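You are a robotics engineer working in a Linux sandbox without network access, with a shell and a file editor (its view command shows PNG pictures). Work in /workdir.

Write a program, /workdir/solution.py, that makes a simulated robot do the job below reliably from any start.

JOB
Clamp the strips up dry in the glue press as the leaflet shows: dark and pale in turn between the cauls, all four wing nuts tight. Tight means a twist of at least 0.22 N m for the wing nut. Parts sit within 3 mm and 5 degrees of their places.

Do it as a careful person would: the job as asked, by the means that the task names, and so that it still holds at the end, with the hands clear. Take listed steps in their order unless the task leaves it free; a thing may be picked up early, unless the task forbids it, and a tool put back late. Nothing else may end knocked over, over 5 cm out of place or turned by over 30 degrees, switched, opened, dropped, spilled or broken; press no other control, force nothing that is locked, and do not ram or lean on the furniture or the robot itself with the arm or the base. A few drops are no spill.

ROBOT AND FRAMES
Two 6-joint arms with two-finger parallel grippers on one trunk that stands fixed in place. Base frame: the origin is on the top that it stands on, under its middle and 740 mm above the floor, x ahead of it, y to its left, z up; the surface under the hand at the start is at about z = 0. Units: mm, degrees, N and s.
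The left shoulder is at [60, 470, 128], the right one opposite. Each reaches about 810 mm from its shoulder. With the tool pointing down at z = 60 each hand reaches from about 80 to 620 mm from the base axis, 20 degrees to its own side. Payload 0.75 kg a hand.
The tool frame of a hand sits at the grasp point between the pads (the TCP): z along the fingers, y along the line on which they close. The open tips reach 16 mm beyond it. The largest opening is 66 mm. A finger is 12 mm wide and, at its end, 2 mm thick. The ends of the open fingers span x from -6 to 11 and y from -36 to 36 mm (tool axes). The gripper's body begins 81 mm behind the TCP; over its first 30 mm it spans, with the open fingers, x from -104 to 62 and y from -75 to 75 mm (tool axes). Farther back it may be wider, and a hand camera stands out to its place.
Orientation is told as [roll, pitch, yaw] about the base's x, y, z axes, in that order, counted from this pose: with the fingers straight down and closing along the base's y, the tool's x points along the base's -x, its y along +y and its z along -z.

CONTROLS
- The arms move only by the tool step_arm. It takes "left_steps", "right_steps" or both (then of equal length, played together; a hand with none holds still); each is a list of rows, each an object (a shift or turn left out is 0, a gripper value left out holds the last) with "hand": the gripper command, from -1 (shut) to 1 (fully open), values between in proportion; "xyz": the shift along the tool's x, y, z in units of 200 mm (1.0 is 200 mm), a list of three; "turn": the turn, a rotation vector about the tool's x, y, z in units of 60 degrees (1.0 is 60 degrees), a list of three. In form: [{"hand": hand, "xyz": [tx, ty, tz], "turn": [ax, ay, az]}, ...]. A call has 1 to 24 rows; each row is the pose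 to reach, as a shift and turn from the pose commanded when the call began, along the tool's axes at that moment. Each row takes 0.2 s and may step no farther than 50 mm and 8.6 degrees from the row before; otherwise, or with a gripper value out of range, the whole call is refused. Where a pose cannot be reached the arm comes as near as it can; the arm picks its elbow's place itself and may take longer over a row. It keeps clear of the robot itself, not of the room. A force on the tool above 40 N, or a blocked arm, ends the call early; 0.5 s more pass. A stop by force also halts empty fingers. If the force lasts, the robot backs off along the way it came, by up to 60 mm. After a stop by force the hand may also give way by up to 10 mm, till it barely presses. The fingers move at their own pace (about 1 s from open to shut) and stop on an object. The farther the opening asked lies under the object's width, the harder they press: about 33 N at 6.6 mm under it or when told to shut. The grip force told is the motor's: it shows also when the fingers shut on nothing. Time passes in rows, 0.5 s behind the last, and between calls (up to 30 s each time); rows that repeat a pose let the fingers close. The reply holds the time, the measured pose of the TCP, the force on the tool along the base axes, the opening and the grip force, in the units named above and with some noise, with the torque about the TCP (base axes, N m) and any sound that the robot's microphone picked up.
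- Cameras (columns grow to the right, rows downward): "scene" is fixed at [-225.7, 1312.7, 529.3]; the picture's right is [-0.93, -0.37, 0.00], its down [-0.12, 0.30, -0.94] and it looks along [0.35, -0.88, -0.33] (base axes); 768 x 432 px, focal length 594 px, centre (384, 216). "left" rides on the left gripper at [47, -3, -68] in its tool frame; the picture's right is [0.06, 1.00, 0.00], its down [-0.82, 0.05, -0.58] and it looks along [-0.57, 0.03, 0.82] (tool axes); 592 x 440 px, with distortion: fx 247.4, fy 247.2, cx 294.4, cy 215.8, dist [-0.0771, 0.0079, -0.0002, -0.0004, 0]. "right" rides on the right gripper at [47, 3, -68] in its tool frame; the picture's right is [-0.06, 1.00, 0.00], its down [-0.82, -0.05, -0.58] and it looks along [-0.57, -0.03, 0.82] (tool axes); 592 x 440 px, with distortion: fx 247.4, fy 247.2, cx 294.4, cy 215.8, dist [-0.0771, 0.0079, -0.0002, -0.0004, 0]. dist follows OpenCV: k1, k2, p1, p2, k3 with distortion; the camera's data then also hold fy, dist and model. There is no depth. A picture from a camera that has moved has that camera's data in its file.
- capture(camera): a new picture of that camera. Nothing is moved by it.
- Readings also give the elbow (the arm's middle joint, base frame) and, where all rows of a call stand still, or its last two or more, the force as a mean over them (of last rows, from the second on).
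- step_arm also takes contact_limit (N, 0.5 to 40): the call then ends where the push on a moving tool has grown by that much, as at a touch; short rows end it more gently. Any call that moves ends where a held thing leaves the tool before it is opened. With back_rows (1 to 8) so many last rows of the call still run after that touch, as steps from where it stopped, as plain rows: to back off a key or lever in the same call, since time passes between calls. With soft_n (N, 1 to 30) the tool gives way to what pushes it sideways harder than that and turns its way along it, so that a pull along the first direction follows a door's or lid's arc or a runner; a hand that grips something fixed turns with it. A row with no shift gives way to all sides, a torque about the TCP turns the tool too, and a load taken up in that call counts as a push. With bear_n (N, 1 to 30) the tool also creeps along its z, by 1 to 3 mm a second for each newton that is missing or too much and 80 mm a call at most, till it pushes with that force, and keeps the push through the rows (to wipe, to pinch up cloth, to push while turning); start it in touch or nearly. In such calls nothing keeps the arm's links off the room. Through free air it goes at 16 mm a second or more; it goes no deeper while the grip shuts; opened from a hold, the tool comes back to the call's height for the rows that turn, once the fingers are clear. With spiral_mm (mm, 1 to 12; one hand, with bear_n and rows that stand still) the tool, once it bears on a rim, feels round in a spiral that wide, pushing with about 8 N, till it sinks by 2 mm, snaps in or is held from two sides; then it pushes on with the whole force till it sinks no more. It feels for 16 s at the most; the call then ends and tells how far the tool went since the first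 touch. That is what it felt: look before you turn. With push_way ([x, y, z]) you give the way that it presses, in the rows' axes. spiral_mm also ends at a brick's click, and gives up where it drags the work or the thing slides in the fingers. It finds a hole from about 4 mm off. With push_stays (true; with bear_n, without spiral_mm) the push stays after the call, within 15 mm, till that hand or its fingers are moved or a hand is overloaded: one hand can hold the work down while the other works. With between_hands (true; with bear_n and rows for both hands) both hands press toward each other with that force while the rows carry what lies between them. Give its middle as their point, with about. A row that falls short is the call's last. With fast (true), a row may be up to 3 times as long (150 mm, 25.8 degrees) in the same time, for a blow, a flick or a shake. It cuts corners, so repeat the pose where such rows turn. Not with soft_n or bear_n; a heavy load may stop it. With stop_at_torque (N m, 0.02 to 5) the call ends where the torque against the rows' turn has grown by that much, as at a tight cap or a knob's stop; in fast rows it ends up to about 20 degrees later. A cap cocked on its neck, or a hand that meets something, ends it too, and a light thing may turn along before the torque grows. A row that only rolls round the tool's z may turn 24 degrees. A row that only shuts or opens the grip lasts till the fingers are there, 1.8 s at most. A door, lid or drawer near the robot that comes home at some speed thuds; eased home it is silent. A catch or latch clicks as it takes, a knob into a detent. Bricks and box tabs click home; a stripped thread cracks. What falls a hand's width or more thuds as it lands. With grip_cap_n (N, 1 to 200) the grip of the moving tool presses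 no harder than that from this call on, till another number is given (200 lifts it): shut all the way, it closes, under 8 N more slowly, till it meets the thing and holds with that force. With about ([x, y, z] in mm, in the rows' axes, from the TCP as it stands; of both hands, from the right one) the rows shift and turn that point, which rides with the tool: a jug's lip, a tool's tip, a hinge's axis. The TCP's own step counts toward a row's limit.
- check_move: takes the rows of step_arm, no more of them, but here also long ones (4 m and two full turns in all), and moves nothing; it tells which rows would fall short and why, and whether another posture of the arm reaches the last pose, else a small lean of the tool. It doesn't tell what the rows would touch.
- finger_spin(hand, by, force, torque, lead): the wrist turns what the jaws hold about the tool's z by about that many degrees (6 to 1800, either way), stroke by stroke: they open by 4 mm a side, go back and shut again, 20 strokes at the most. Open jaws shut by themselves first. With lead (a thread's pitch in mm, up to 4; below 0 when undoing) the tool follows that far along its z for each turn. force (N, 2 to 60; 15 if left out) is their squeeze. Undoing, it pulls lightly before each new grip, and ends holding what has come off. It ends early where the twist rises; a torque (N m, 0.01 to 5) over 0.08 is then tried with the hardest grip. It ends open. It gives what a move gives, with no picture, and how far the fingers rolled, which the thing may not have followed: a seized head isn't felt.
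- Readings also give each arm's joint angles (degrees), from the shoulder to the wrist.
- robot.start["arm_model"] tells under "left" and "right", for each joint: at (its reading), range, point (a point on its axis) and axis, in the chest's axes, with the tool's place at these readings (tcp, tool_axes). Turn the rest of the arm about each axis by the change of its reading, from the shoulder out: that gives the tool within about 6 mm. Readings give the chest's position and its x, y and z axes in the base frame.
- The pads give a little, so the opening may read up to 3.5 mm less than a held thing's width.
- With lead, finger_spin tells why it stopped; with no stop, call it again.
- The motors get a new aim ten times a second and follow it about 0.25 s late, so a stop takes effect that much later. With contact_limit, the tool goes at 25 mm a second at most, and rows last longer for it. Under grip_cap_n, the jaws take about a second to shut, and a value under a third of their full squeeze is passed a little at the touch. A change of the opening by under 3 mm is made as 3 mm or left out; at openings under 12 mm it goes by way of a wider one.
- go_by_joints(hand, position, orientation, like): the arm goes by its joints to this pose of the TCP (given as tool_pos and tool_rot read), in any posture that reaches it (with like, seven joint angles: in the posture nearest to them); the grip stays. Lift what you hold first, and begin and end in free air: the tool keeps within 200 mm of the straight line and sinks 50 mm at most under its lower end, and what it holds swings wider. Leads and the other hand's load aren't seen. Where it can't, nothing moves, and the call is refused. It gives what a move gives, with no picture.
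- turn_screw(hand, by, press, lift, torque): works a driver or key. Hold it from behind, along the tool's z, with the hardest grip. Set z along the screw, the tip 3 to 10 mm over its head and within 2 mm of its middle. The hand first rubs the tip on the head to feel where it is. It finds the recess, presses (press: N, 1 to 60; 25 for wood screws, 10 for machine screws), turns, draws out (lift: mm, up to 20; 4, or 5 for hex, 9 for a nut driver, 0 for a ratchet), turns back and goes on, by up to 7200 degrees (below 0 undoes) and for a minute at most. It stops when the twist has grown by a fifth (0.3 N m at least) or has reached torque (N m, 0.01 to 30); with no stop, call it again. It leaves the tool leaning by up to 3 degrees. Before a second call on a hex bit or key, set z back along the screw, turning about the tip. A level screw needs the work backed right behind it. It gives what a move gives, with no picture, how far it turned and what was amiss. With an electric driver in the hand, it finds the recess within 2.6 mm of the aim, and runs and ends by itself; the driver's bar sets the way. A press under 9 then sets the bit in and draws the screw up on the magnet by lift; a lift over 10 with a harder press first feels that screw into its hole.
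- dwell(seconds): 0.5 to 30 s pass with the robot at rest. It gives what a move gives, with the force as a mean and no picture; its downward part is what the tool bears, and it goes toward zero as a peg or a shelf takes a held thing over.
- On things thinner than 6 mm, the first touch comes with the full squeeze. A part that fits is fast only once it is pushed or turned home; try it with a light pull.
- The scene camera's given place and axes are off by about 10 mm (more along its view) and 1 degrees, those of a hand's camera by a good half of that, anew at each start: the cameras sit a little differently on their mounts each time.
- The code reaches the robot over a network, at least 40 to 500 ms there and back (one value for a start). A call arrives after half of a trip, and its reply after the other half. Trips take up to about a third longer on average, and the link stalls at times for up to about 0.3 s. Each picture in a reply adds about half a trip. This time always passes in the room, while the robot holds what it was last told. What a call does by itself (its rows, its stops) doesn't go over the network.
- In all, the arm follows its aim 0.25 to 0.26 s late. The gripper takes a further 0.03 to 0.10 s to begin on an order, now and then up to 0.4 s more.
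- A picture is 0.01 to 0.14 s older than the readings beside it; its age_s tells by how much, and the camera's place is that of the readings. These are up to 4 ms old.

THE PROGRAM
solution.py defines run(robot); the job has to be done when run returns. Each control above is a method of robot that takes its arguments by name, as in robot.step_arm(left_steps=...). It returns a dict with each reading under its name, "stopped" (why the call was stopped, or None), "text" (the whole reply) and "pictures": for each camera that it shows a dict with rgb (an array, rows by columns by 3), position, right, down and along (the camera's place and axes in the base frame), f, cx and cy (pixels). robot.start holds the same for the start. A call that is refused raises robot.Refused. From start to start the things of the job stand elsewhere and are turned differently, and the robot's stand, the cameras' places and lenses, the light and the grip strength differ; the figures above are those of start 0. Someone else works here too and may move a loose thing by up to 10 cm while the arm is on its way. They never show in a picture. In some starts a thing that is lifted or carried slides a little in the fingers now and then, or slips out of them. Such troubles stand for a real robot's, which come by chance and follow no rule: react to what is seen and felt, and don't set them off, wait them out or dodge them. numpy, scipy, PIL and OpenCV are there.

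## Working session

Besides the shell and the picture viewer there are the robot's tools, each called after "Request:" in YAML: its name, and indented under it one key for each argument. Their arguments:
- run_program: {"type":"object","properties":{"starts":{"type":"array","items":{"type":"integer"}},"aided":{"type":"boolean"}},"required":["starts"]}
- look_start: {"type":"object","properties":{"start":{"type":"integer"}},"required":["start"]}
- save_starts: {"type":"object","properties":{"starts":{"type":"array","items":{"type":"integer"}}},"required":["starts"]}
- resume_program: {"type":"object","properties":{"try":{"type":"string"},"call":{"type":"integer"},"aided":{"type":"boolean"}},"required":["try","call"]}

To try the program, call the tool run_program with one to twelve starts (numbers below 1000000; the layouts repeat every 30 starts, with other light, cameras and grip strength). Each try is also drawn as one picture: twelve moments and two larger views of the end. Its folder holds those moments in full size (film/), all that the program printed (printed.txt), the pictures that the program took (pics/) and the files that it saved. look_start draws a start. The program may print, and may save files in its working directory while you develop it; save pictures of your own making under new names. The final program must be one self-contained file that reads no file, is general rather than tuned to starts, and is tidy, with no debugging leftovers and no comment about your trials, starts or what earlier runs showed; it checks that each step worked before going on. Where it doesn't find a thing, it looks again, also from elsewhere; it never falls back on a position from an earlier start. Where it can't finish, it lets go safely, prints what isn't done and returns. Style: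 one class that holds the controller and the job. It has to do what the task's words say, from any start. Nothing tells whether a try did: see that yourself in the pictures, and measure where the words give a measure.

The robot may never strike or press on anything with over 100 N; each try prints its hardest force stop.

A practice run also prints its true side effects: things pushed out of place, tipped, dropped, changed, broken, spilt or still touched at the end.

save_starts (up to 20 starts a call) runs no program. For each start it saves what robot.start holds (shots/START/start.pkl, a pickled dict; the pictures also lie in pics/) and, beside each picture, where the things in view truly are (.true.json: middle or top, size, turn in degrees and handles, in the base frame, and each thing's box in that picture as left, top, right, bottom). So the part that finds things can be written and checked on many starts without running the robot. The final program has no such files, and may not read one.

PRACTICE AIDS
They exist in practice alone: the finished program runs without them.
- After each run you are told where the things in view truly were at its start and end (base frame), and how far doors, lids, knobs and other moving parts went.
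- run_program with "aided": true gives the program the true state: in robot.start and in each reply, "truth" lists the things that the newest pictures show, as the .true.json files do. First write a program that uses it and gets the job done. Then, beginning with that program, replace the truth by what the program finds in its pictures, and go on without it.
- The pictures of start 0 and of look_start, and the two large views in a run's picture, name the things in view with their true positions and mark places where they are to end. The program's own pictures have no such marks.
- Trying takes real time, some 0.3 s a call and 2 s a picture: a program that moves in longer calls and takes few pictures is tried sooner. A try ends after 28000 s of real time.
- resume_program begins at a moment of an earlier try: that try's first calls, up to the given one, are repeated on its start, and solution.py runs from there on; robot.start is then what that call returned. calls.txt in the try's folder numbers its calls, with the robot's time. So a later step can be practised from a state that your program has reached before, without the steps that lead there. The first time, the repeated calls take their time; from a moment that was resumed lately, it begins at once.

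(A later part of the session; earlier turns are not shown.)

```bash
cd /workdir; cat src/p1_geometry.py src/p2_shapes.py src/p3_state.py
```

```text
"""Clamp dark and pale strips up dry in the glue press.

The arms read their own place poorly, so the hand cameras do the measuring: the
edges of known shapes are fitted to each picture, and one Kalman filter holds the
errors of both arms and the poses of all parts.  Lengths are in mm, angles in
degrees, poses are 4 x 4 matrices, and a twist is a shift followed by a turn.
"""
import contextlib
import itertools
import math
from types import SimpleNamespace

import cv2
import numpy as np
from scipy.ndimage import gaussian_filter1d
from scipy.spatial import ConvexHull
from scipy.spatial.transform import Rotation

RAD = math.pi / 180
UP = np.array([0.0, 0.0, 1.0])


class Trouble(Exception):
    """A step did not work; the message says which."""


class NoWay(Trouble):
    """A move could not be planned; nothing has moved."""


class Record(SimpleNamespace):
    """Plain data that is compared by identity."""

    __eq__, __ne__, __hash__ = object.__eq__, object.__ne__, object.__hash__


# ---------------------------------------------------------------- geometry

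def frame(position=(0, 0, 0), turn=(0, 0, 0)):
    pose = np.eye(4)
    pose[:3, :3] = cv2.Rodrigues(np.asarray(turn, float) * RAD)[0]
    pose[:3, 3] = position
    return pose


def turned(x=0, y=0, z=0):
    return frame(turn=(x, y, z))


def shifted(pose, shift):
    pose = pose.copy()
    pose[:3, 3] += shift
    return pose


def twisted(pose, twist, pivot):
    """The pose turned about a point and shifted, all in its parent's frame."""
    return frame(pivot + twist[:3], twist[3:]) @ shifted(pose, -pivot)


def inverse(pose):
    result = np.eye(4)
    result[:3, :3] = pose[:3, :3].T
    result[:3, 3] = -pose[:3, 3] @ pose[:3, :3]
    return result


def apply(pose, points):
    return np.asarray(points, float) @ pose[:3, :3].T + pose[:3, 3]


def turn_between(start, end):
    return Rotation.from_matrix(end[:3, :3] @ start[:3, :3].T).as_rotvec(degrees=True)


def blend(start, end, share):
    twist = np.r_[end[:3, 3] - start[:3, 3], turn_between(start, end)]
    return twisted(start, share * twist, start[:3, 3])


def size(vector):
    return float(np.linalg.norm(vector))


def unit(vector):
    return np.asarray(vector, float) / size(vector)


def heading(vector):
    return math.atan2(vector[1], vector[0]) / RAD


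def lean(pose):
    """How far the z axis of a pose is from the vertical."""
    return math.acos(min(1.0, abs(pose[2, 2]))) / RAD


def lever(axes, origin, centre):
    """Matrix that restates a twist about origin, along axes, as one about centre."""
    matrix = np.zeros((6, 6))
    matrix[:3, :3] = matrix[3:, 3:] = axes
    matrix[:3, 3:] = np.cross(axes.T, centre - origin).T * RAD
    return matrix


def project(view, points):
    """Pixels of base-frame points; those out of the lens's field go far outside."""
    local = apply(inverse(view.camera), points)
    depth = np.maximum(local[..., 2], 1.0)
    x, y = np.clip(local[..., 0] / depth, -3, 3), np.clip(local[..., 1] / depth, -3, 3)
    r = x * x + y * y
    k1, k2, p1, p2, k3 = view.distortion
    gain = 1 + r * (k1 + r * (k2 + r * k3))
    u = x * gain + 2 * p1 * x * y + p2 * (r + 2 * x * x)
    v = y * gain + 2 * p2 * x * y + p1 * (r + 2 * y * y)
    pixels = np.stack([u, v], -1) * view.focal + view.centre
    pixels[local[..., 2] < 10] = -1e3
    return pixels


def in_picture(view, pixels, border=5):
    return ((pixels > border) & (pixels < np.array(view.rgb.shape[1::-1]) - 1 - border)).all(-1)


def sample(image, pixels):
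    pixels = pixels.astype(np.float32)
    return cv2.remap(image, pixels[..., 0], pixels[..., 1], cv2.INTER_LINEAR,
                     borderMode=cv2.BORDER_REPLICATE)


# -------------------------------------------------------------------- arms

UPPER_ARM, FOREARM, HAND_LENGTH = (60.0, 0.0, 300.0), 300.0, 200.0
REACH = 603.0
JOINT_LOW = np.array([-120, -100, 12, -120, 12, -170])
JOINT_HIGH = np.array([120, 67, 170, 120, 122, 170])
TOOL_DOWN = turned(y=180)
FLANGE = frame((HAND_LENGTH, 0, 0), (0, 90, 0))
PINCH = np.array([4.0, 0.0, 12.0])
FINGERTIP = 15.5
OPEN = 66.0


def joint_frames(side, q):
    """Frames of the six joints and of the tool, seen from the shoulder."""
    links = [turned(z=-side * q[0]), turned(y=q[1]), frame(UPPER_ARM, (0, q[2] - 90, 0)),
             frame((FOREARM, 0, 0), (-side * q[3], 0, 0)), turned(y=q[4]),
             turned(x=-side * q[5]), FLANGE]
    return list(itertools.accumulate(links, np.matmul))


def joint_twists(side, frames, centre):
    """Twist about centre that one degree of each joint gives, one to a column."""
    axes = np.array([sign * pose[:3, axis] for pose, axis, sign in
                     zip(frames, (2, 1, 1, 0, 1, 0), (-side, 1, 1, -side, 1, -side))])
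    origins = np.array([pose[:3, 3] for pose in frames[:6]])
    return np.hstack([np.cross(axes, centre - origins) * RAD, axes]).T


def joint_angles(side, tool):
    """Elbow-up joint angles for a tool pose seen from the shoulder, and the stretch."""
    x, y, z = tool[:3, 3] - HAND_LENGTH * tool[:3, 2]
    upper, crank = size(UPPER_ARM), math.atan2(UPPER_ARM[0], UPPER_ARM[2])
    stretch = math.sqrt(x * x + y * y + z * z)
    bend = math.acos(max(-1, min(1, (stretch ** 2 - upper ** 2 - FOREARM ** 2) / (2 * upper * FOREARM))))
    swing = math.atan2(y, x)
    shoulder = (math.atan2(math.hypot(x, y), z) - crank
                - math.atan2(FOREARM * math.sin(bend), upper + FOREARM * math.cos(bend)))
    forearm = turned(z=swing / RAD) @ turned(y=(shoulder + bend + crank) / RAD - 90)
    wrist = forearm[:3, :3].T @ tool[:3, :3] @ FLANGE[:3, :3].T
    q = [-side * swing, shoulder, bend + crank, -side * math.atan2(wrist[1, 0], -wrist[2, 0]),
         math.acos(max(-1, min(1, wrist[0, 0]))), -side * math.atan2(wrist[0, 1], wrist[0, 2])]
    return np.array(q) / RAD, stretch


def joint_lag(side, q):
    """How far each joint sags under the arm's weight, and how far friction holds it back."""
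    frames = joint_frames(side, q)
    masses = ((frames[2][:3, 3], 0.8), (frames[3][:3, 3], 0.5), (apply(frames[6], (-15, 0, -110)), 0.9))
    torque = np.zeros(6)
    for (point, mass), carried_by in zip(masses, (2, 3, 6)):
        torque[:carried_by] -= joint_twists(side, frames, point)[2, :carried_by] / RAD * mass * 9.81e-3
    sag = torque * (0, 0.11, 0.2, 0.5, 0.6, 0)
    friction = np.abs(torque) * (0, 0.07, 0.1, 0, 0.1, 0) + (0.2, 0.06, 0.08, 0.13, 0.08, 0.3)
    return sag, friction


def hand_pose(position, facing=0, tilt=0):
    """Tool pose with the camera looking toward facing and the fingers tilted that way."""
    return frame(position, (0, 0, facing)) @ turned(y=-tilt) @ TOOL_DOWN


# ------------------------------------------------------------------ shapes
# An edge is a row of samples: point, tangent, the way to its darker side, weight.

def line(start, end, darker=(0, 0, 0), weight=1.0):
    start, end = np.array(start, float), np.array(end, float)
    length, tangent = size(end - start), unit(end - start)
    trim = min(1.5, length / 4)
    along = np.linspace(trim, length - trim, int(length) + 1)[:, None]
    return np.hstack([start + along * tangent, np.tile(np.r_[tangent, darker, weight], (len(along), 1))])


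def ring(centre, radius, darker=0, weight=1.0):
    """A level circle; darker is 1 for its outside, -1 for its inside, 0 if unknown."""
    angles = np.linspace(0, 2 * math.pi, int(radius * 8), endpoint=False)
    out = np.c_[np.cos(angles), np.sin(angles), 0 * angles]
    return np.c_[centre + radius * out, np.cross(UP, out), darker * out, np.full(len(out), weight)]


def outline(length, width, z):
    a, b = length / 2, width / 2
    return ([line((-a, s * b, z), (a, s * b, z), (0, s, 0)) for s in (1, -1)]
            + [line((s * a, -b, z), (s * a, b, z), (s, 0, 0), max(1, a / b / 2)) for s in (1, -1)])


def box(xs, ys, zs):
    return np.array(list(itertools.product(xs, ys, zs)), float)


def post(x, y, radius, zs):
    return np.array([(x + radius * math.cos(a), y + radius * math.sin(a), z)
                     for a in np.arange(12) * math.pi / 6 for z in zs])


def make_shape(solids, edges=(), rounds=(), spacing=5.0):
    """Convex solids given by their corners, sharp edges, and upright cones (x, y, r0, z0, r1, z1)."""
    hulls, cloud = [ConvexHull(corners) for corners in solids], []
    for hull in hulls:
        for a, b, c in hull.points[hull.simplices]:
            steps = np.linspace(0, 1, int(max(size(b - a), size(c - a), size(c - b)) / spacing) + 2)
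            s, t = (grid.reshape(-1, 1) for grid in np.meshgrid(steps, steps))
            cloud.append((a + s * (b - a) + t * (c - a))[(s + t)[:, 0] < 1.001])
    cloud, corners = np.vstack(cloud), np.vstack(solids)
    cloud = cloud[np.unique(np.round(cloud / (0.7 * spacing)), axis=0, return_index=True)[1]]
    centre = (corners.min(0) + corners.max(0)) / 2
    return Record(planes=[np.unique(np.round(hull.equations, 4), axis=0) for hull in hulls],
                  bounds=[(hull.min_bound, hull.max_bound) for hull in hulls],
                  corners=corners, cloud=np.vstack([cloud, corners]), centre=centre,
                  radius=np.linalg.norm(corners - centre, axis=1).max(),
                  edges=np.vstack([np.zeros((0, 10)), *edges]), rounds=rounds)


def resting(shape, attitude, yaws):
    """Poses in which a shape rests on the table with its middle over the origin."""
    pose = shifted(attitude, -apply(attitude, shape.centre))
    return [turned(z=yaw) @ shifted(pose, -apply(pose, shape.corners)[:, 2].min() * UP) for yaw in yaws]


def propped(shape, attitudes, step):
    """Poses in which a fallen shape has its foot on the table and leans on something else."""
    return [pose for attitude in attitudes for pose in resting(shape, attitude, range(0, 360, step))]


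# Besides its solids and edges, a part has keys (the points that must meet their places), rests and props
# (its usual and its odd poses), a face (points that show its colour) and holds (point, facings, width).

def plank_shape(length, width, thickness, hole_at, hole):
    half = thickness / 2
    holes = [ring((s * hole_at, 0, half), hole, -1, 3) for s in (1, -1)]
    shape = make_shape([box((-length / 2, length / 2), (-width / 2, width / 2), (-half, half))],
                       outline(length, width, half) + holes)
    shape.width, shape.thickness = width, thickness
    shape.keys = np.array([(hole_at, 0, -half), (-hole_at, 0, -half)])
    shape.rests = resting(shape, np.eye(4), range(0, 180, 3))
    shape.props = propped(shape, [turned(y=pitch) for pitch in (9, 18, 28, 40)] + [turned(x=30)], 4)
    shape.holds = [((share * length, 0, 0), (0, 180), width) for share in (0, -0.2, 0.2, -0.35, 0.35)]
    shape.face = box(np.linspace(-0.3, 0.3, 13) * length, np.linspace(-0.3, 0.3, 5) * width, [half])
    return shape


def nut_shape():
    wing = [(8, 11), (14.5, 22.5), (19.5, 23), (23, 19.5), (23, 11.5), (12, 3), (9, 2.5)]
    solids = [post(0, 0, 9, (0, 11))]
    edges = [ring((0, 0, z), radius, darker) for z in (0, 11) for radius, darker in ((9, 0), (4, -1))]
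    for s in (1, -1):
        solids.append(np.array([(s * r, y, z) for r, z in wing for y in (2, -2)]))
        edges += [line((s * a[0], y, a[1]), (s * b[0], y, b[1])) for y in (2, -2) for a, b in zip(wing, wing[1:])]
    shape = make_shape(solids, edges, [(0, 0, 9, 0, 9, 11)], 3.0)
    shape.keys = np.zeros((1, 3))
    shape.rests = resting(shape, np.eye(4), range(0, 180, 10))
    for tipped, rolled in ((90, 0), (90, 19), (90, -19), (120, 0)):
        shape.rests += resting(shape, turned(x=tipped) @ turned(z=rolled), range(0, 360, 12))
    shape.props = propped(shape, [turned(x=tipped) @ turned(z=rolled) for tipped in (35, 65, 115, 155)
                                  for rolled in (0, 45, 90, 135)], 20)
    shape.holds = ([((0, 0, 15.5), (90, 270), 46), ((0, 0, 5.5), (-30, 0, 30, 150, 180, 210), 18)]
                   + [((x, 0, 15), (0, 180), 4) for x in (-17, 17)])
    shape.face = np.vstack([post(0, 0, 6.5, [5.5]), box((-19, -15, 15, 19), [0], (12, 16))])
    return shape


def pin_shape():
    ends = np.vstack([post(0, 0, 3.4, (-51, 51)), post(0, 0, 5, (-45, 45))])
    shape = make_shape([ends], [ring((0, 0, -51), 3.5, 1, 3), ring((0, 0, 51), 3.5)],
                       [(0, 0, 5, -44, 5, 44), (0, 0, 3.5, -51, 5, -45), (0, 0, 5, 45, 3.5, 51)], 3.0)
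    shape.keys = np.array([(0, 0, -51.0), (0, 0, 51.0)])
    shape.rests = resting(shape, turned(y=90), range(0, 180, 3)) + resting(shape, np.eye(4), [0])
    shape.props = propped(shape, [turned(y=tipped) for tipped in (81, 71, 60, 48, 35, 20)], 5)
    shape.holds = [((0, 0, z), range(0, 360, 20), 10) for z in (0, -31, 31)]
    shape.face = box([0], [0], range(-30, 45, 4))
    return shape


def washer_shape():
    shape = make_shape([post(0, 0, 14, (-1.5, 1.5))],
                       [ring((0, 0, 1.5), 14, 1), ring((0, 0, 1.5), 4.3, -1, 2)], spacing=3.0)
    shape.keys = np.array([(0, 0, -1.5)])
    shape.rests = resting(shape, np.eye(4), [0])
    shape.props = propped(shape, [turned(y=tipped) for tipped in (20, 40, 60)], 30)
    shape.holds = [((0, 0, 0), range(0, 360, 15), 28)]
    shape.face = post(0, 0, 9, [1.5])
    return shape


def yawed(most, step):
    return [turned(z=yaw) for yaw in range(-most, most + 1, step)]


def finger_shape():
    """The finger on the tool's +y side, with the face of its tip at y = 0."""
    tip, knuckle = box((-1.3, 8.5), (0, 1.8), [FINGERTIP]), box((-22.2, 20.2), (5.7, 26.2), [-42])
    return make_shape([np.vstack([tip, knuckle]), np.vstack([knuckle, box((-33, 33), (2, 28), (-58, -84))])])


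PRESS_TOP, STUD_TOP, RACK_TOP, HOLE_DEPTH = 28.0, 141.5, 18.0, 22.0
PIN_TOP, STACK_TOP, BATTEN_TOP, WASHER_TOP = 108.5, 112.0, 128.0, 131.0
WING_SPAN, HUB, PITCH = 46.0, 18.0, 1.25
STUDS = [(x, y) for y in (64, -64) for x in (-42, 42)]
PIN_HOLES = [(0, 88), (0, -88)]
RACK_ROW = (93, 31, -31, -93)

PRESS = make_shape(
    [box((-62, 62), (-125, 125), (0, PRESS_TOP))] + [post(x, y, 4, (PRESS_TOP, STUD_TOP)) for x, y in STUDS],
    outline(124, 250, PRESS_TOP) + [ring((x, y, PRESS_TOP), 5.5, -1, 3) for x, y in PIN_HOLES]
    + [ring((x, y, PRESS_TOP), 4, -1, 3) for x in (48, -48) for y in (110, -110)],
    [(x, y, 4, PRESS_TOP + 3, 4, STUD_TOP - 2) for x, y in STUDS])
RACK = make_shape([box((-50, 50), (-160, 160), (0, RACK_TOP)), box((-33, -23), (-112, 112), (RACK_TOP, 26))],
                  outline(100, 320, RACK_TOP))
LEAFLET = make_shape(
    [np.vstack([box((0, 155), (-210, 210), (0, 6)), box((150, 155), (-210, 210), [266])])],
    [line((0, -210, 6), (0, 210, 6), (-1, 0, 0))]
    + [line((0, s * 210, 6), (75, s * 210, 136), (0, s, 0), 2) for s in (1, -1)], spacing=8.0)
MAST = make_shape([post(0, 0, 60, (0, 60)), np.vstack([post(0, 0, 35, [60]), post(-100, 0, 35, [500])])],
                  spacing=10.0)
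ARM_FOOT = make_shape([post(0, 0, 115, (0, 22)), post(0, 0, 75, (22, 170))], spacing=10.0)
PALM = make_shape([box((-41, 26), (-78, 78), (-120, -82)), box((-24, 24), (-52, 52), (-84, -66)),
< truncated lines 347-373 >
...s, eye):
    """The outlines that upright cones show to an eye."""
    edges = []
    for x, y, low_radius, low, high_radius, high in rounds:
        radius, way = low_radius + (high_radius - low_radius) * (eye[2] - low) / (high - low), eye[:2] - (x, y)
        if abs(radius) < 0.8 * size(way):
            for s in (1, -1):
                out = turned(z=heading(way) + s * math.acos(radius / size(way)) / RAD)[:3, 0]
                edges.append(line((x, y, low) + low_radius * out, (x, y, high) + high_radius * out))
        elif low_radius != high_radius:
            radius, z = max((low_radius, low), (high_radius, high))
            edges.append(ring((x, y, z), radius))
    return edges


def crossing(planes, eye, points, grow):
    """Where sight lines (0 at the eye, 1 at the point) enter and leave a solid; inf if they miss."""
    slope = (points - eye) @ planes[:, :3].T
    at = (grow - planes[:, :3] @ eye - planes[:, 3]) / np.where(np.abs(slope) < 1e-9, 1e-9, slope)
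    enter, leave = np.where(slope < 0, at, -1e9).max(1), np.where(slope >= 0, at, 1e9).min(1)
    hit = (enter < leave) & (leave > 0)
    return np.where(hit, enter, np.inf), np.where(hit, leave, np.inf)


def visible(eye, points, bodies):
    """Which points are neither hidden by a body nor seen close past its outline."""
    seen = np.ones(len(points), bool)
    lengths = np.linalg.norm(points - eye, axis=1)
    for pose, shape in bodies:
        offset = apply(pose, shape.centre) - eye
        along = np.clip((points - eye) @ offset / lengths, 0, lengths)
        near = np.flatnonzero(seen & (offset @ offset - along * (2 * (points - eye) @ offset / lengths - along)
                                      < (shape.radius + 2) ** 2))
        local_eye, local = apply(inverse(pose), eye), apply(inverse(pose), points[near])
        for planes in shape.planes if len(near) else ():
            seen[near] &= (((1 - crossing(planes, local_eye, local, -0.3)[0]) * lengths[near] < 0.5)
                           & (crossing(planes, local_eye, local, 1.5)[1] > 1))
    return seen


def seen_from_above(shape, pose):
    """Points on the edges that a shape shows from above, and the edge directions expected at them."""
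    eye = apply(inverse(pose), 1000 * UP)
    edges = np.vstack([shape.edges, *limbs(shape.rounds, eye)])
    edges = edges[visible(eye, edges[:, :3], [(np.eye(4), shape)])]
    edges = edges[::max(1, len(edges) // 120)]
    (tx, ty), darker = ((edges[:, k:k + 3] @ pose[:2, :3].T).T for k in (3, 6))
    either = ~edges[:, 6:9].any(1)
    wanted = np.c_[-darker.T, either * (ty * ty - tx * tx), either * -2 * tx * ty]
    return apply(pose, edges[:, :3]), wanted * edges[:, 9:] / edges[:, 9].sum()


def gap_to(cloud, parts, most=30.0):
    """The least distance from a cloud of points to solids given as (pose, shape)."""
    gap = most
    for pose, shape in parts:
        offsets = cloud - apply(pose, shape.centre)
        local = apply(inverse(pose), cloud[np.einsum("ij,ij->i", offsets, offsets) < (shape.radius + most) ** 2])
        for planes, (low, high) in zip(shape.planes, shape.bounds):
            margin = max(gap, 0)
            near = local[((local > low - margin) & (local < high + margin)).all(1)]
            if len(near):
                gap = min(gap, (near @ planes[:, :3].T + planes[:, 3]).max(1).min())
    return gap


# --------------------------------------------------------------------- job
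# Spreads are standard deviations of a twist.

SLACK = np.array([0.4, 0.4, 0.4, 0.08, 0.08, 0.08])
GRAIN = np.array([0.06, 0.06, 0.06, 0.03, 0.03, 0.03])
LOOSE = (2, 2, 3, 7, 7, 4)
SLIPS = ((1.5, 0.3, 1.5, 1, 3, 1), (6, 0.5, 6, 2, 15, 2))
FAINT, SEEN, FAIR, SURE = 0.32, 0.45, 0.5, 0.62
HOVER, ASLANT = 45.0, 35.0
TIGHT, TWIST_PER_DEGREE = 0.36, 0.08
WHOLE_TABLE = (340, 0), (300, 680)
SMALL_PARTS = {PIN: "guide pin", WASHER: "washer", NUT: "wing nut"}
PLANKS = {"green caul": (CAUL, 2), "dark strip": (STRIP, 3), "pale strip": (STRIP, 3), "cross batten": (BATTEN, 2)}
LAYERS = ["green caul"] + ["dark strip", "pale strip"] * 3 + ["green caul"]


def flat(shift, turn):
    """Spread of a thing that lies on a known level."""
    return np.array([shift, shift, 0.1, 0.03, 0.03, turn])


def part_name(shape, colour):
    """What a thing of this shape and colour is; None if it is no part of the job."""
    red, green, blue = colour
    if shape in (WASHER, NUT):
        return SMALL_PARTS[shape] if red - blue < 0.3 * red else None
    if shape in (PIN, BATTEN):
        return SMALL_PARTS.get(shape, "cross batten") if red > blue + 15 else None
    if green > red:
        return "green caul"
    return "dark strip" if red - green > 1.1 * (green - blue) else "pale strip"


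def stand_in(shape, placed=False):
    """A thing that is still being looked for."""
    return Record(shape=shape, slot=True, holder=None, placed=placed)


def make_grip(point, facing, tilt, width, opening, cost=0.0, play=0.0, about=np.eye(4), depth=0.0):
    """A tool pose in a thing's frame that pinches point, so much deeper; play is how far it may be raised."""
    tool = about @ hand_pose((0, 0, 0), facing, tilt)
    return Record(tool=shifted(tool, point - apply(tool, PINCH - depth * UP)), width=width, opening=opening,
                  play=play, cost=cost)


def make_goal(pose, rise, spare=0.0, cost=0.0, final=True):
    """A place for a thing: it comes in from rise above it, and may be let go up to spare above it."""
    return Record(pose=pose, rise=rise, spare=spare, cost=cost, final=final)


def plank_grips(shape):
    return [make_grip((along, 0, low - shape.thickness / 2), facing, tilt, shape.width, shape.width + spare,
                      (tilt / 25) ** 2 + abs(along) / 15 + (11 - spare) / 4 + (low - 4) / 3, 6)
            for facing in (0, 180) for tilt in range(-30, 41, 5) for spare in (11, 6)
            for along in (0, -18, 18, -40, 40) for low in (4, 12)[:1 + (shape is BATTEN)]]


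def touch_grips(shape):
    """The fingertips on a plank's upper face, to slide it: spread along it, or shut."""
    top = shape.thickness / 2 + FINGERTIP - PINCH[2]
    return ([make_grip((0, 0, top), facing, tilt, 0, 40, (tilt / 25) ** 2)
             for facing in (90, 270) for tilt in range(-30, 41, 10)]
            + [make_grip((along, 0, top + 1), facing, tilt, 0, 4, 3 + (tilt / 25) ** 2 + abs(along) / 10)
               for facing in range(0, 360, 30) for tilt in (-30, 0, 20, 40) for along in (0, -25, 25)])


def pin_grips():
    """Near either end of a pin; with the fingers tilted back the camera would look along it."""
    return [make_grip((0, 0, end * 31), facing, tilt, 10, 26, (tilt / 30) ** 2 + 3 * (tilt < 0), 3.5,
                      turned(x=90 - 90 * end))
            for end in (1, -1) for facing in range(0, 360, 15) for tilt in (*range(-10, 41, 10), 55)]


def washer_grips():
    return [make_grip((0, 0, 0), facing, tilt, 28, 38, (tilt / 25) ** 2, 6.5)
            for facing in range(0, 360, 15) for tilt in range(0, 36, 5)]


def nut_grips():
    """Across the wing tips of a nut that stands."""
    return [make_grip((0, 0, 14.5), facing, tilt, WING_SPAN, WING_SPAN + 11, ((tilt - 10) / 25) ** 2, depth=5)
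            for facing in (90, 270) for tilt in range(-30, 51, 5)]


def lying_grips(about):
    """Across the wing tips of a nut that lies, or over the ends of its hub; about is level, with x along the hub."""
    rolled, _, tipped = about[:3, 2] / RAD
    return ([make_grip((0, 0, 15.5), facing, tilt, WING_SPAN, WING_SPAN + 11, (tilt / 45) ** 4 + (rolled / 4) ** 2,
                       8, about, 4) for facing in (0, 180) for tilt in range(-35, 56, 5)]
            + [make_grip(5.5 * UP + 7 * about[:3, 2], facing, tilt, 11, 19 + abs(tipped) / 3,
                         (tilt / 30) ** 2 + (tipped / 6) ** 2, 0, about)
               for facing in (90, 270) for tilt in range(-40, 51, 10)])


def spare_grips(shape):
    """Every way of taking a part at all, for one that lies awkwardly."""
    return [make_grip(point, facing, tilt, width, width + spare, (11 - spare) / 4 + size(point - shape.centre) / 20, 7)
            for point, facings, width in shape.holds for facing in facings for tilt in range(-180, 180, 12)
            for spare in (11, 6)]


class GluePress:
    """Controls both arms and does the job."""

    def __init__(self, robot):
        self.robot = robot
        self.random = np.random.default_rng(0)
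        self.cov = np.zeros((0, 0))
        self.blocks, self.things = [], []
        self.press = self.rack = None
        self.arms = [self.new_arm("left", 1), self.new_arm("right", -1)]

    # ------------------------------------------------------------ estimate

    def new_block(self, pose, spread, **more):
        """Six more unknowns for the filter: a pose in its parent's frame."""
        block = Record(slot=slice(len(self.cov), len(self.cov) + 6), **more)
        self.cov = np.pad(self.cov, (0, 6))
        self.blocks.append(block)
        self.assume(block, pose, spread)
        return block

    def assume(self, block, pose, spread, pivot=(0, 0, 0)):
        """Start a block afresh; its twists turn about the pivot, given in its own frame."""
        block.pose, block.pivot = pose, np.array(pivot, float)
        self.cov[block.slot] = self.cov[:, block.slot] = 0
        self.doubt(block, spread)

    def doubt(self, block, spread):
        self.cov[block.slot, block.slot] += np.diag(np.square(spread))

    def new_thing(self, name, shape, pose, spread):
        thing = self.new_block(pose, spread, name=name, shape=shape, holder=None, placed=False, lost=False,
                               plan=None)
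        self.things.append(thing)
        return thing

    def new_arm(self, name, side):
        start = self.robot.start
        read = self.read_tool(start, name)
        arm = Record(name=name, side=side, shoulder=frame((60, side * 470, 128)), offset=np.zeros(6),
                     width=start[name + "_width"], asked=OPEN, at_work=True, wall=588.0,
                     way=np.ones(6), trim=np.zeros((2, 6)), adrift=False, tried=[],
                     told_mount=inverse(read) @ self.read_camera(start["pictures"][name]))
        arm.q = self.read_joints(arm, read)
        arm.joints = self.new_block(None, np.zeros(6))
        arm.base, arm.mount = self.new_block(arm.shoulder, GRAIN), self.new_block(arm.told_mount, GRAIN)
        arm.slack = self.new_block(np.eye(4), SLACK)
        self.doubt_arm(arm)
        # The hand starts out commanded level, and sags below that.
        arm.command = self.read_joints(arm, hand_pose(read[:3, 3] + 7.8 * UP, start[name + "_tool_rot"][2]))
        return arm

    def doubt_arm(self, arm):
        self.assume(arm.joints, None, (1.5, 1.5, 1.5, 3, 3, 3))
        self.assume(arm.base, arm.base.pose, (5, 5, 4, 0.4, 0.4, 0))
        self.assume(arm.mount, arm.mount.pose, (5, 5, 7, 0.5, 0.5, 0.5))

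    @staticmethod
    def read_tool(reply, name):
        roll, pitch, yaw = reply[name + "_tool_rot"]
        return frame(reply[name + "_tool_pos"], (0, 0, yaw)) @ turned(y=pitch) @ turned(x=roll) @ TOOL_DOWN

    @staticmethod
    def read_camera(picture):
        axes = np.array([picture["right"], picture["down"], picture["along"]], float).T
        return frame(picture["position"], Rotation.from_matrix(axes).as_rotvec(degrees=True))

    @staticmethod
    def read_joints(arm, read):
        return joint_angles(arm.side, inverse(arm.shoulder) @ read)[0]

    def note_joints(self, arm, q):
        """Take new joint readings; what the arm model leaves unexplained fades with the way gone."""
        keep = math.exp(-np.abs(q - arm.q).max() / 15)
        arm.q, arm.slack.pose = q, blend(np.eye(4), arm.slack.pose, keep)
        self.cov[arm.slack.slot] *= keep
        self.cov[:, arm.slack.slot] *= keep
        self.doubt(arm.slack, SLACK * math.sqrt(1 - keep ** 2))

    def tool(self, arm, q=None):
        """Where the tool truly is at these joint readings."""
        q = arm.q if q is None else q
        return arm.base.pose @ joint_frames(arm.side, q + arm.offset)[-1] @ arm.slack.pose

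    def where(self, thing):
        return self.tool(thing.holder) @ thing.pose if thing.holder else thing.pose

    def held(self, arm):
        return next((thing for thing in self.things if thing.holder is arm), None)

    def influence(self, block, arm, centre):
        """How the filter's unknowns twist a block (riding on an arm, or not) about centre."""
        matrix, parent = np.zeros((6, len(self.cov))), np.eye(4)
        if arm:
            frames = [arm.base.pose @ pose for pose in joint_frames(arm.side, arm.q + arm.offset)]
            parent = frames[-1] @ arm.slack.pose
            matrix[:, arm.joints.slot] = joint_twists(arm.side, frames, centre)
            matrix[:, arm.base.slot] = lever(np.eye(3), arm.base.pose[:3, 3], centre)
            matrix[:, arm.slack.slot] = lever(frames[-1][:3, :3], parent[:3, 3], centre)
        if block.slot:
            matrix[:, block.slot] = lever(parent[:3, :3], apply(parent @ block.pose, block.pivot), centre)
        return matrix

    def trial(self, view, thing):
        """Fit a thing to the arm's present view, within what the filter allows."""
        arm, pose = view.arm, self.where(thing)
        view.camera = self.tool(arm) @ arm.mount.pose
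        pivot = apply(pose, thing.pivot)
        effect = self.influence(thing, thing.holder, pivot) - self.influence(arm.mount, arm, pivot)
        before = effect @ self.cov @ effect.T + np.diag(GRAIN ** 2)
        return Record(**vars(self.fit([view], thing, pose, pivot, before)), effect=effect, before=before)

    def learn(self, view, fit):
        gain = np.linalg.solve(fit.before, fit.effect @ self.cov).T
        change = gain @ fit.twist
        self.cov -= gain @ (fit.before - fit.cov) @ gain.T
        self.cov = (self.cov + self.cov.T) / 2
        for block in self.blocks:
            if block.pose is not None:
                block.pose = twisted(block.pose, change[block.slot], apply(block.pose, block.pivot))
        for arm in self.arms:
            arm.offset = arm.offset + change[arm.joints.slot]
        view.camera = self.tool(view.arm) @ view.arm.mount.pose

    def measure(self, view, thing, least=SEEN, shifts=()):
        """Learn from a thing in a view if it matches; it may have moved by one of the shifts (spreads)."""
        cov, options = self.cov, []
        for rank, spread in enumerate([np.zeros(6), *shifts]):
            self.cov = cov.copy()
            self.doubt(thing, spread) if rank else None
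            fit = self.trial(view, thing)
            share = min(1, (fit.count + 1) / (options[0][1].count + 1)) if rank else 1
            options.append((fit.match * share - 0.06 * rank, fit, self.cov))
        _, fit, self.cov = max(options, key=lambda option: option[0])
        if fit.match < least:
            self.cov = cov
            return None
        self.learn(view, fit)
        return fit
```

```bash
cd /workdir; cat src/p4_vision.py
```

```text
    # -------------------------------------------------------------- vision

    def snap(self, arm):
        picture = self.robot.capture(camera=arm.name)["pictures"][arm.name]
        self.note_joints(arm, self.read_joints(arm, self.read_camera(picture) @ inverse(arm.told_mount)))
        other = self.other(arm)
        return Record(arm=arm, q=arm.q, width=arm.width, rgb=np.asarray(picture["rgb"])[..., :3].astype(np.uint8),
                      focal=np.array([picture["f"], picture.get("fy", picture["f"])]),
                      centre=np.array([picture["cx"], picture["cy"]]), distortion=picture.get("dist", [0] * 5),
                      camera=self.tool(arm) @ arm.mount.pose,
                      other_hand=[(self.tool(other) @ pose, shape) for pose, shape in hand_parts(other.width)])

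    def look(self, arm):
        """Take a picture, and place the camera by the press and the rack."""
        view = self.snap(arm)
        for fixture in (self.press, self.rack):
            self.measure(view, fixture)
        return view

    def in_the_way(self, view, but=None):
        """Everything known that can hide something in a view."""
        tool = view.camera @ inverse(view.arm.mount.pose)
        return ([(tool @ pose, shape) for pose, shape in hand_parts(view.width)[:2]] + view.other_hand
                + [(self.where(thing), thing.shape) for thing in self.things if thing is not but and not thing.lost])

    def marks(self, view, thing, pose, pivot, spacing=3.0):
        """Evenly spaced points on the edges that a thing at this pose would show in a view."""
        eye = view.camera[:3, 3]
        edges = np.vstack([thing.shape.edges, *limbs(thing.shape.rounds, apply(inverse(pose), eye))])
        pixels = project(view, apply(pose, edges[:, :3]))
        way = np.minimum(np.linalg.norm(np.diff(pixels, axis=0, prepend=0), axis=1), spacing).cumsum()
        keep = np.unique(way // spacing, return_index=True)[1]
        keep = keep[in_picture(view, pixels[keep])]
        own = [(pose, thing.shape)] if thing.slot is None else self.in_the_way(view, thing) + [(pose, thing.shape)]
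        keep = keep[visible(eye, apply(pose, edges[keep, :3]), own)]
        edges, pixels, points = edges[keep], pixels[keep], apply(pose, edges[keep, :3])
        slopes = np.stack([project(view, points + 0.01 * axis) - pixels for axis in np.eye(3)], -1) / 0.01
        tangents, darker = (np.einsum("nij,nj->ni", slopes, edges[:, k:k + 3] @ pose[:3, :3].T) for k in (3, 6))
        normals = tangents[:, ::-1] * (-1, 1) / (np.linalg.norm(tangents, axis=1, keepdims=True) + 1e-9)
        polarity = np.sign((normals * darker).sum(1))
        if thing.slot and (thing.holder or thing.placed):
            polarity = polarity * (edges[:, 9] > 2.5)
        pull = np.einsum("ni,nij->nj", normals, slopes)
        return Record(view=view, points=points, pixels=pixels, normals=normals, polarity=polarity,
                      weights=edges[:, 9], jacobian=np.c_[pull, np.cross(points - pivot, pull) * RAD])

    @staticmethod
    def probe(marks, reach):
        """The four strongest edges across each mark: their offsets in pixels, and strengths."""
        steps = np.arange(-reach - 3, reach + 3.01, 0.5)
        across = marks.pixels[:, None] + steps[:, None] * marks.normals[:, None]
        along = (marks.normals[:, ::-1] * (-1, 1))[:, None]
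        light = cv2.LUT(marks.view.rgb, (np.arange(256, dtype=np.float32) / 255) ** 2.2)
        profile = sum(sample(light, across + k * along) for k in (-1, 0, 1)) / 3
        slope = 2 * gaussian_filter1d(profile, 1.6, axis=1, order=1)
        steep = np.sqrt((slope ** 2).mean(2))
        before, middle, after = steep[:, :-2], steep[:, 1:-1], steep[:, 2:]
        peaks = ((middle > before) & (middle >= after) & (np.abs(steps[1:-1]) <= reach)
                 & (slope.mean(2)[:, 1:-1] * marks.polarity[:, None] <= 0.2 * middle))
        contrast = peaks * middle * 116 / (profile[:, 1:-1].mean(2) + 0.005) ** 0.545
        offsets = steps[1:-1] + np.clip((before - after) / 4 / np.minimum(before - 2 * middle + after, -1e-6), -0.3, 0.3)
        best = np.argsort(-contrast, 1)[:, :4]
        return np.take_along_axis(offsets, best, 1), np.clip((np.take_along_axis(contrast, best, 1) - 1.5) / 6, 0, 1)

    def edge_map(self, view, blur):
        """Blurred edge directions of a view, with and without their sense; the fingers are left out."""
        smooth = cv2.GaussianBlur(view.rgb.astype(np.float32), (0, 0), 1.0)
        gx, gy = cv2.Sobel(smooth, -1, 1, 0, scale=1 / 8), cv2.Sobel(smooth, -1, 0, 1, scale=1 / 8)
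        power = (gx * gx + gy * gy).mean(2, keepdims=True) + 9
        field = np.dstack([gx.mean(2), gy.mean(2), (gx * gx - gy * gy).mean(2), 2 * (gx * gy).mean(2)])
        field[..., :2] *= np.sqrt(power - 8.99)
        return cv2.GaussianBlur(field / power, (0, 0), blur) * math.hypot(1, blur / 1.5)

    def hunt(self, all_marks, pivot, cov, doubt):
        """Random search, within a covariance, for the twist that lays the marks on edges."""
        values, vectors = np.linalg.eigh(cov)
        root, best = vectors * np.sqrt(np.maximum(values, 0)), np.zeros(6)
        for scale, count in ((1.2, 2000), (0.4, 700), (0.12, 500)):
            draws = np.vstack([best, best + scale * self.random.standard_normal((count, 6))])
            twists = draws @ root.T
            turns = Rotation.from_rotvec(twists[:, 3:], degrees=True).as_matrix()
            score, total = 0, 0
            for marks in all_marks:
                points = (marks.points - pivot) @ turns.transpose(0, 2, 1) + (pivot + twists[:, :3])[:, None]
                pixels = project(marks.view, points)
                field = sample(self.edge_map(marks.view, max(0.7, doubt * scale / 6)), pixels)
                (nx, ny), signed = marks.normals.T, marks.polarity != 0
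                wanted = np.c_[-marks.normals * marks.polarity[:, None], nx * nx - ny * ny, 2 * nx * ny]
                wanted *= (marks.weights * np.where(signed, 0.5, 1))[:, None]
                score = score + np.einsum("dnk,nk,dn->d", field, wanted, in_picture(marks.view, pixels))
                total += marks.weights.sum()
            best = draws[np.argmax(score / total - 0.004 * (draws ** 2).sum(1))]
        return root @ best

    def fit(self, views, thing, pose, pivot, cov):
        """The twist about pivot that lays a thing's edges on those in the views, and how well it does."""
        def marks_at(twist, spacing=3.0):
            found = (self.marks(view, thing, twisted(pose, twist, pivot), pivot + twist[:3], spacing) for view in views)
            found = [marks for marks in found if len(marks.points)]
            return found if sum(len(marks.points) for marks in found) * spacing >= 30 else []

        fit = Record(twist=np.zeros(6), cov=cov, match=0.0, count=0, pose=pose)
        all_marks = marks_at(fit.twist)
        if not all_marks:
            return fit
        jacobian = np.vstack([marks.jacobian for marks in all_marks])
        doubt = math.sqrt(np.percentile(((jacobian @ cov) * jacobian).sum(1), 80))
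        if doubt > 2.5:
            fit.twist = self.hunt(marks_at(fit.twist, 3.0 + len(jacobian) / 60) or all_marks, pivot, cov, doubt)
        for reach, widths in ((6, (2.5, 2.5, 1.5, 1.5)), (3, (1.0, 1.0, 0.7, 0.7, 0.7))):
            all_marks, start = marks_at(fit.twist), fit.twist
            if not all_marks:
                return fit
            jacobian = np.vstack([marks.jacobian for marks in all_marks])
            offsets, strengths = map(np.vstack, zip(*(self.probe(marks, reach) for marks in all_marks)))
            for width in widths:
                misses = (jacobian @ (fit.twist - start))[:, None] - offsets
                shares = strengths * np.exp(-0.5 * (misses / width) ** 2)
                found = shares.sum(1)
                matches = found / (found + 0.15) * strengths.max(1)
                weights = matches / width ** 2 / (1 + len(found) / 100)
                information = (jacobian.T * weights) @ jacobian
                push = jacobian.T @ (weights * (shares * misses).sum(1) / (found + 1e-9))
                fit.cov = cov @ np.linalg.inv(np.eye(6) + information @ cov)
                fit.twist = fit.cov @ (information @ fit.twist - push)
        weights = np.concatenate([marks.weights for marks in all_marks])
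        fit.match = float(np.average(matches, weights=weights))
        if hasattr(thing.shape, "thickness") and not thing.placed and (weights > 1).sum() > 8:
            # Only its ends and holes tell whether a plank has moved along itself.
            fit.match = min(fit.match, matches[weights > 1].mean() + 0.2)
        fit.count, fit.pose = len(matches), twisted(pose, fit.twist, pivot)
        return fit

    def edge_layer(self, views, grid):
        """Edge directions, with and without their sense, that the views show on a level grid."""
        field, cover = 0, 0.2
        for view in views:
            eye, pixels, coarse = view.camera[:3, 3], project(view, grid), grid[::3, ::3]
            seen = visible(eye, coarse.reshape(-1, 3), self.in_the_way(view))
            seen = cv2.resize(seen.reshape(coarse.shape[:2]).astype(np.uint8), grid.shape[1::-1])
            seen = cv2.erode(seen * in_picture(view, pixels), np.ones((5, 5)))
            weight = seen * ((eye[2] - grid[..., 2]) / np.linalg.norm(grid - eye, axis=2)) ** 2
            grey = cv2.GaussianBlur(sample(view.rgb.astype(np.float32).mean(2), pixels), (0, 0), 1.0)
            slope = np.array([cv2.Sobel(grey, -1, 0, 1, scale=1 / 8), cv2.Sobel(grey, -1, 1, 0, scale=1 / 8)])
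            gx, gy = slope / (np.hypot(*slope) + 3)
            field, cover = field + weight * np.array([gx, gy, gx * gx - gy * gy, 2 * gx * gy]), cover + weight
        return (field / cover).astype(np.float32)

    def scan(self, views, shape, rests, centre, span, count, least=0.12, step=2.5):
        """Likely poses of a shape in an area, best first; rests are the poses to try, over the origin."""
        rim = int(shape.radius / step) + 2
        xs, ys = (middle + step * np.arange(-int(half / step) - rim, int(half / step) + rim + 1)
                  for middle, half in zip(centre, span))
        rows, columns = len(xs) - 2 * rim, len(ys) - 2 * rim
        layers, score, best, poses = {}, -1, 0, []
        for index, rest in enumerate(rests):
            points, wanted = seen_from_above(shape, rest)
            total = np.zeros((rows, columns), np.float32)
            for (i, j, k), weights in zip(np.round(points / (step, step, 2.5)).astype(int) + (rim, rim, 0), wanted):
                if k not in layers:
                    grid = np.stack(np.broadcast_arrays(xs[:, None], ys, 2.5 * k), -1)
                    layers[k] = self.edge_layer(views, grid)
                for layer, weight in zip(layers[k], weights):
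                    if weight:
                        cv2.scaleAdd(layer[i:i + rows, j:j + columns], weight, total, total)
            best, score = np.where(total > score, index, best), np.maximum(total, score)
        while len(poses) < count and score.max() > least:
            i, j = np.unravel_index(score.argmax(), score.shape)
            poses.append(shifted(rests[best[i, j]], (xs[i + rim], ys[j + rim], 0)))
            cv2.circle(score, (int(j), int(i)), int(14 / step), 0, -1)
        return poses

    def confirm(self, views, thing, pose, spread):
        """Refine a likely pose in the views that show it best."""
        shown = [len(self.marks(view, thing, pose, pose[:3, 3]).points) for view in views]
        best = [views[k] for k in np.argsort(shown)[::-1][:3]]
        fit = self.fit(best, thing, pose, pose[:3, 3], np.diag(np.square(spread)))
        fit.views = best
        return fit

    def colour(self, views, thing, pose):
        """The median colour of a thing's face."""
        points, colours = apply(pose, thing.shape.face), []
        for view in views:
            pixels = project(view, points)
            seen = in_picture(view, pixels) & visible(view.camera[:3, 3], points, self.in_the_way(view, thing))
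            colours += list(sample(view.rgb, pixels[None])[0][seen])
        return np.median(colours, 0) if len(colours) > 5 else None
```

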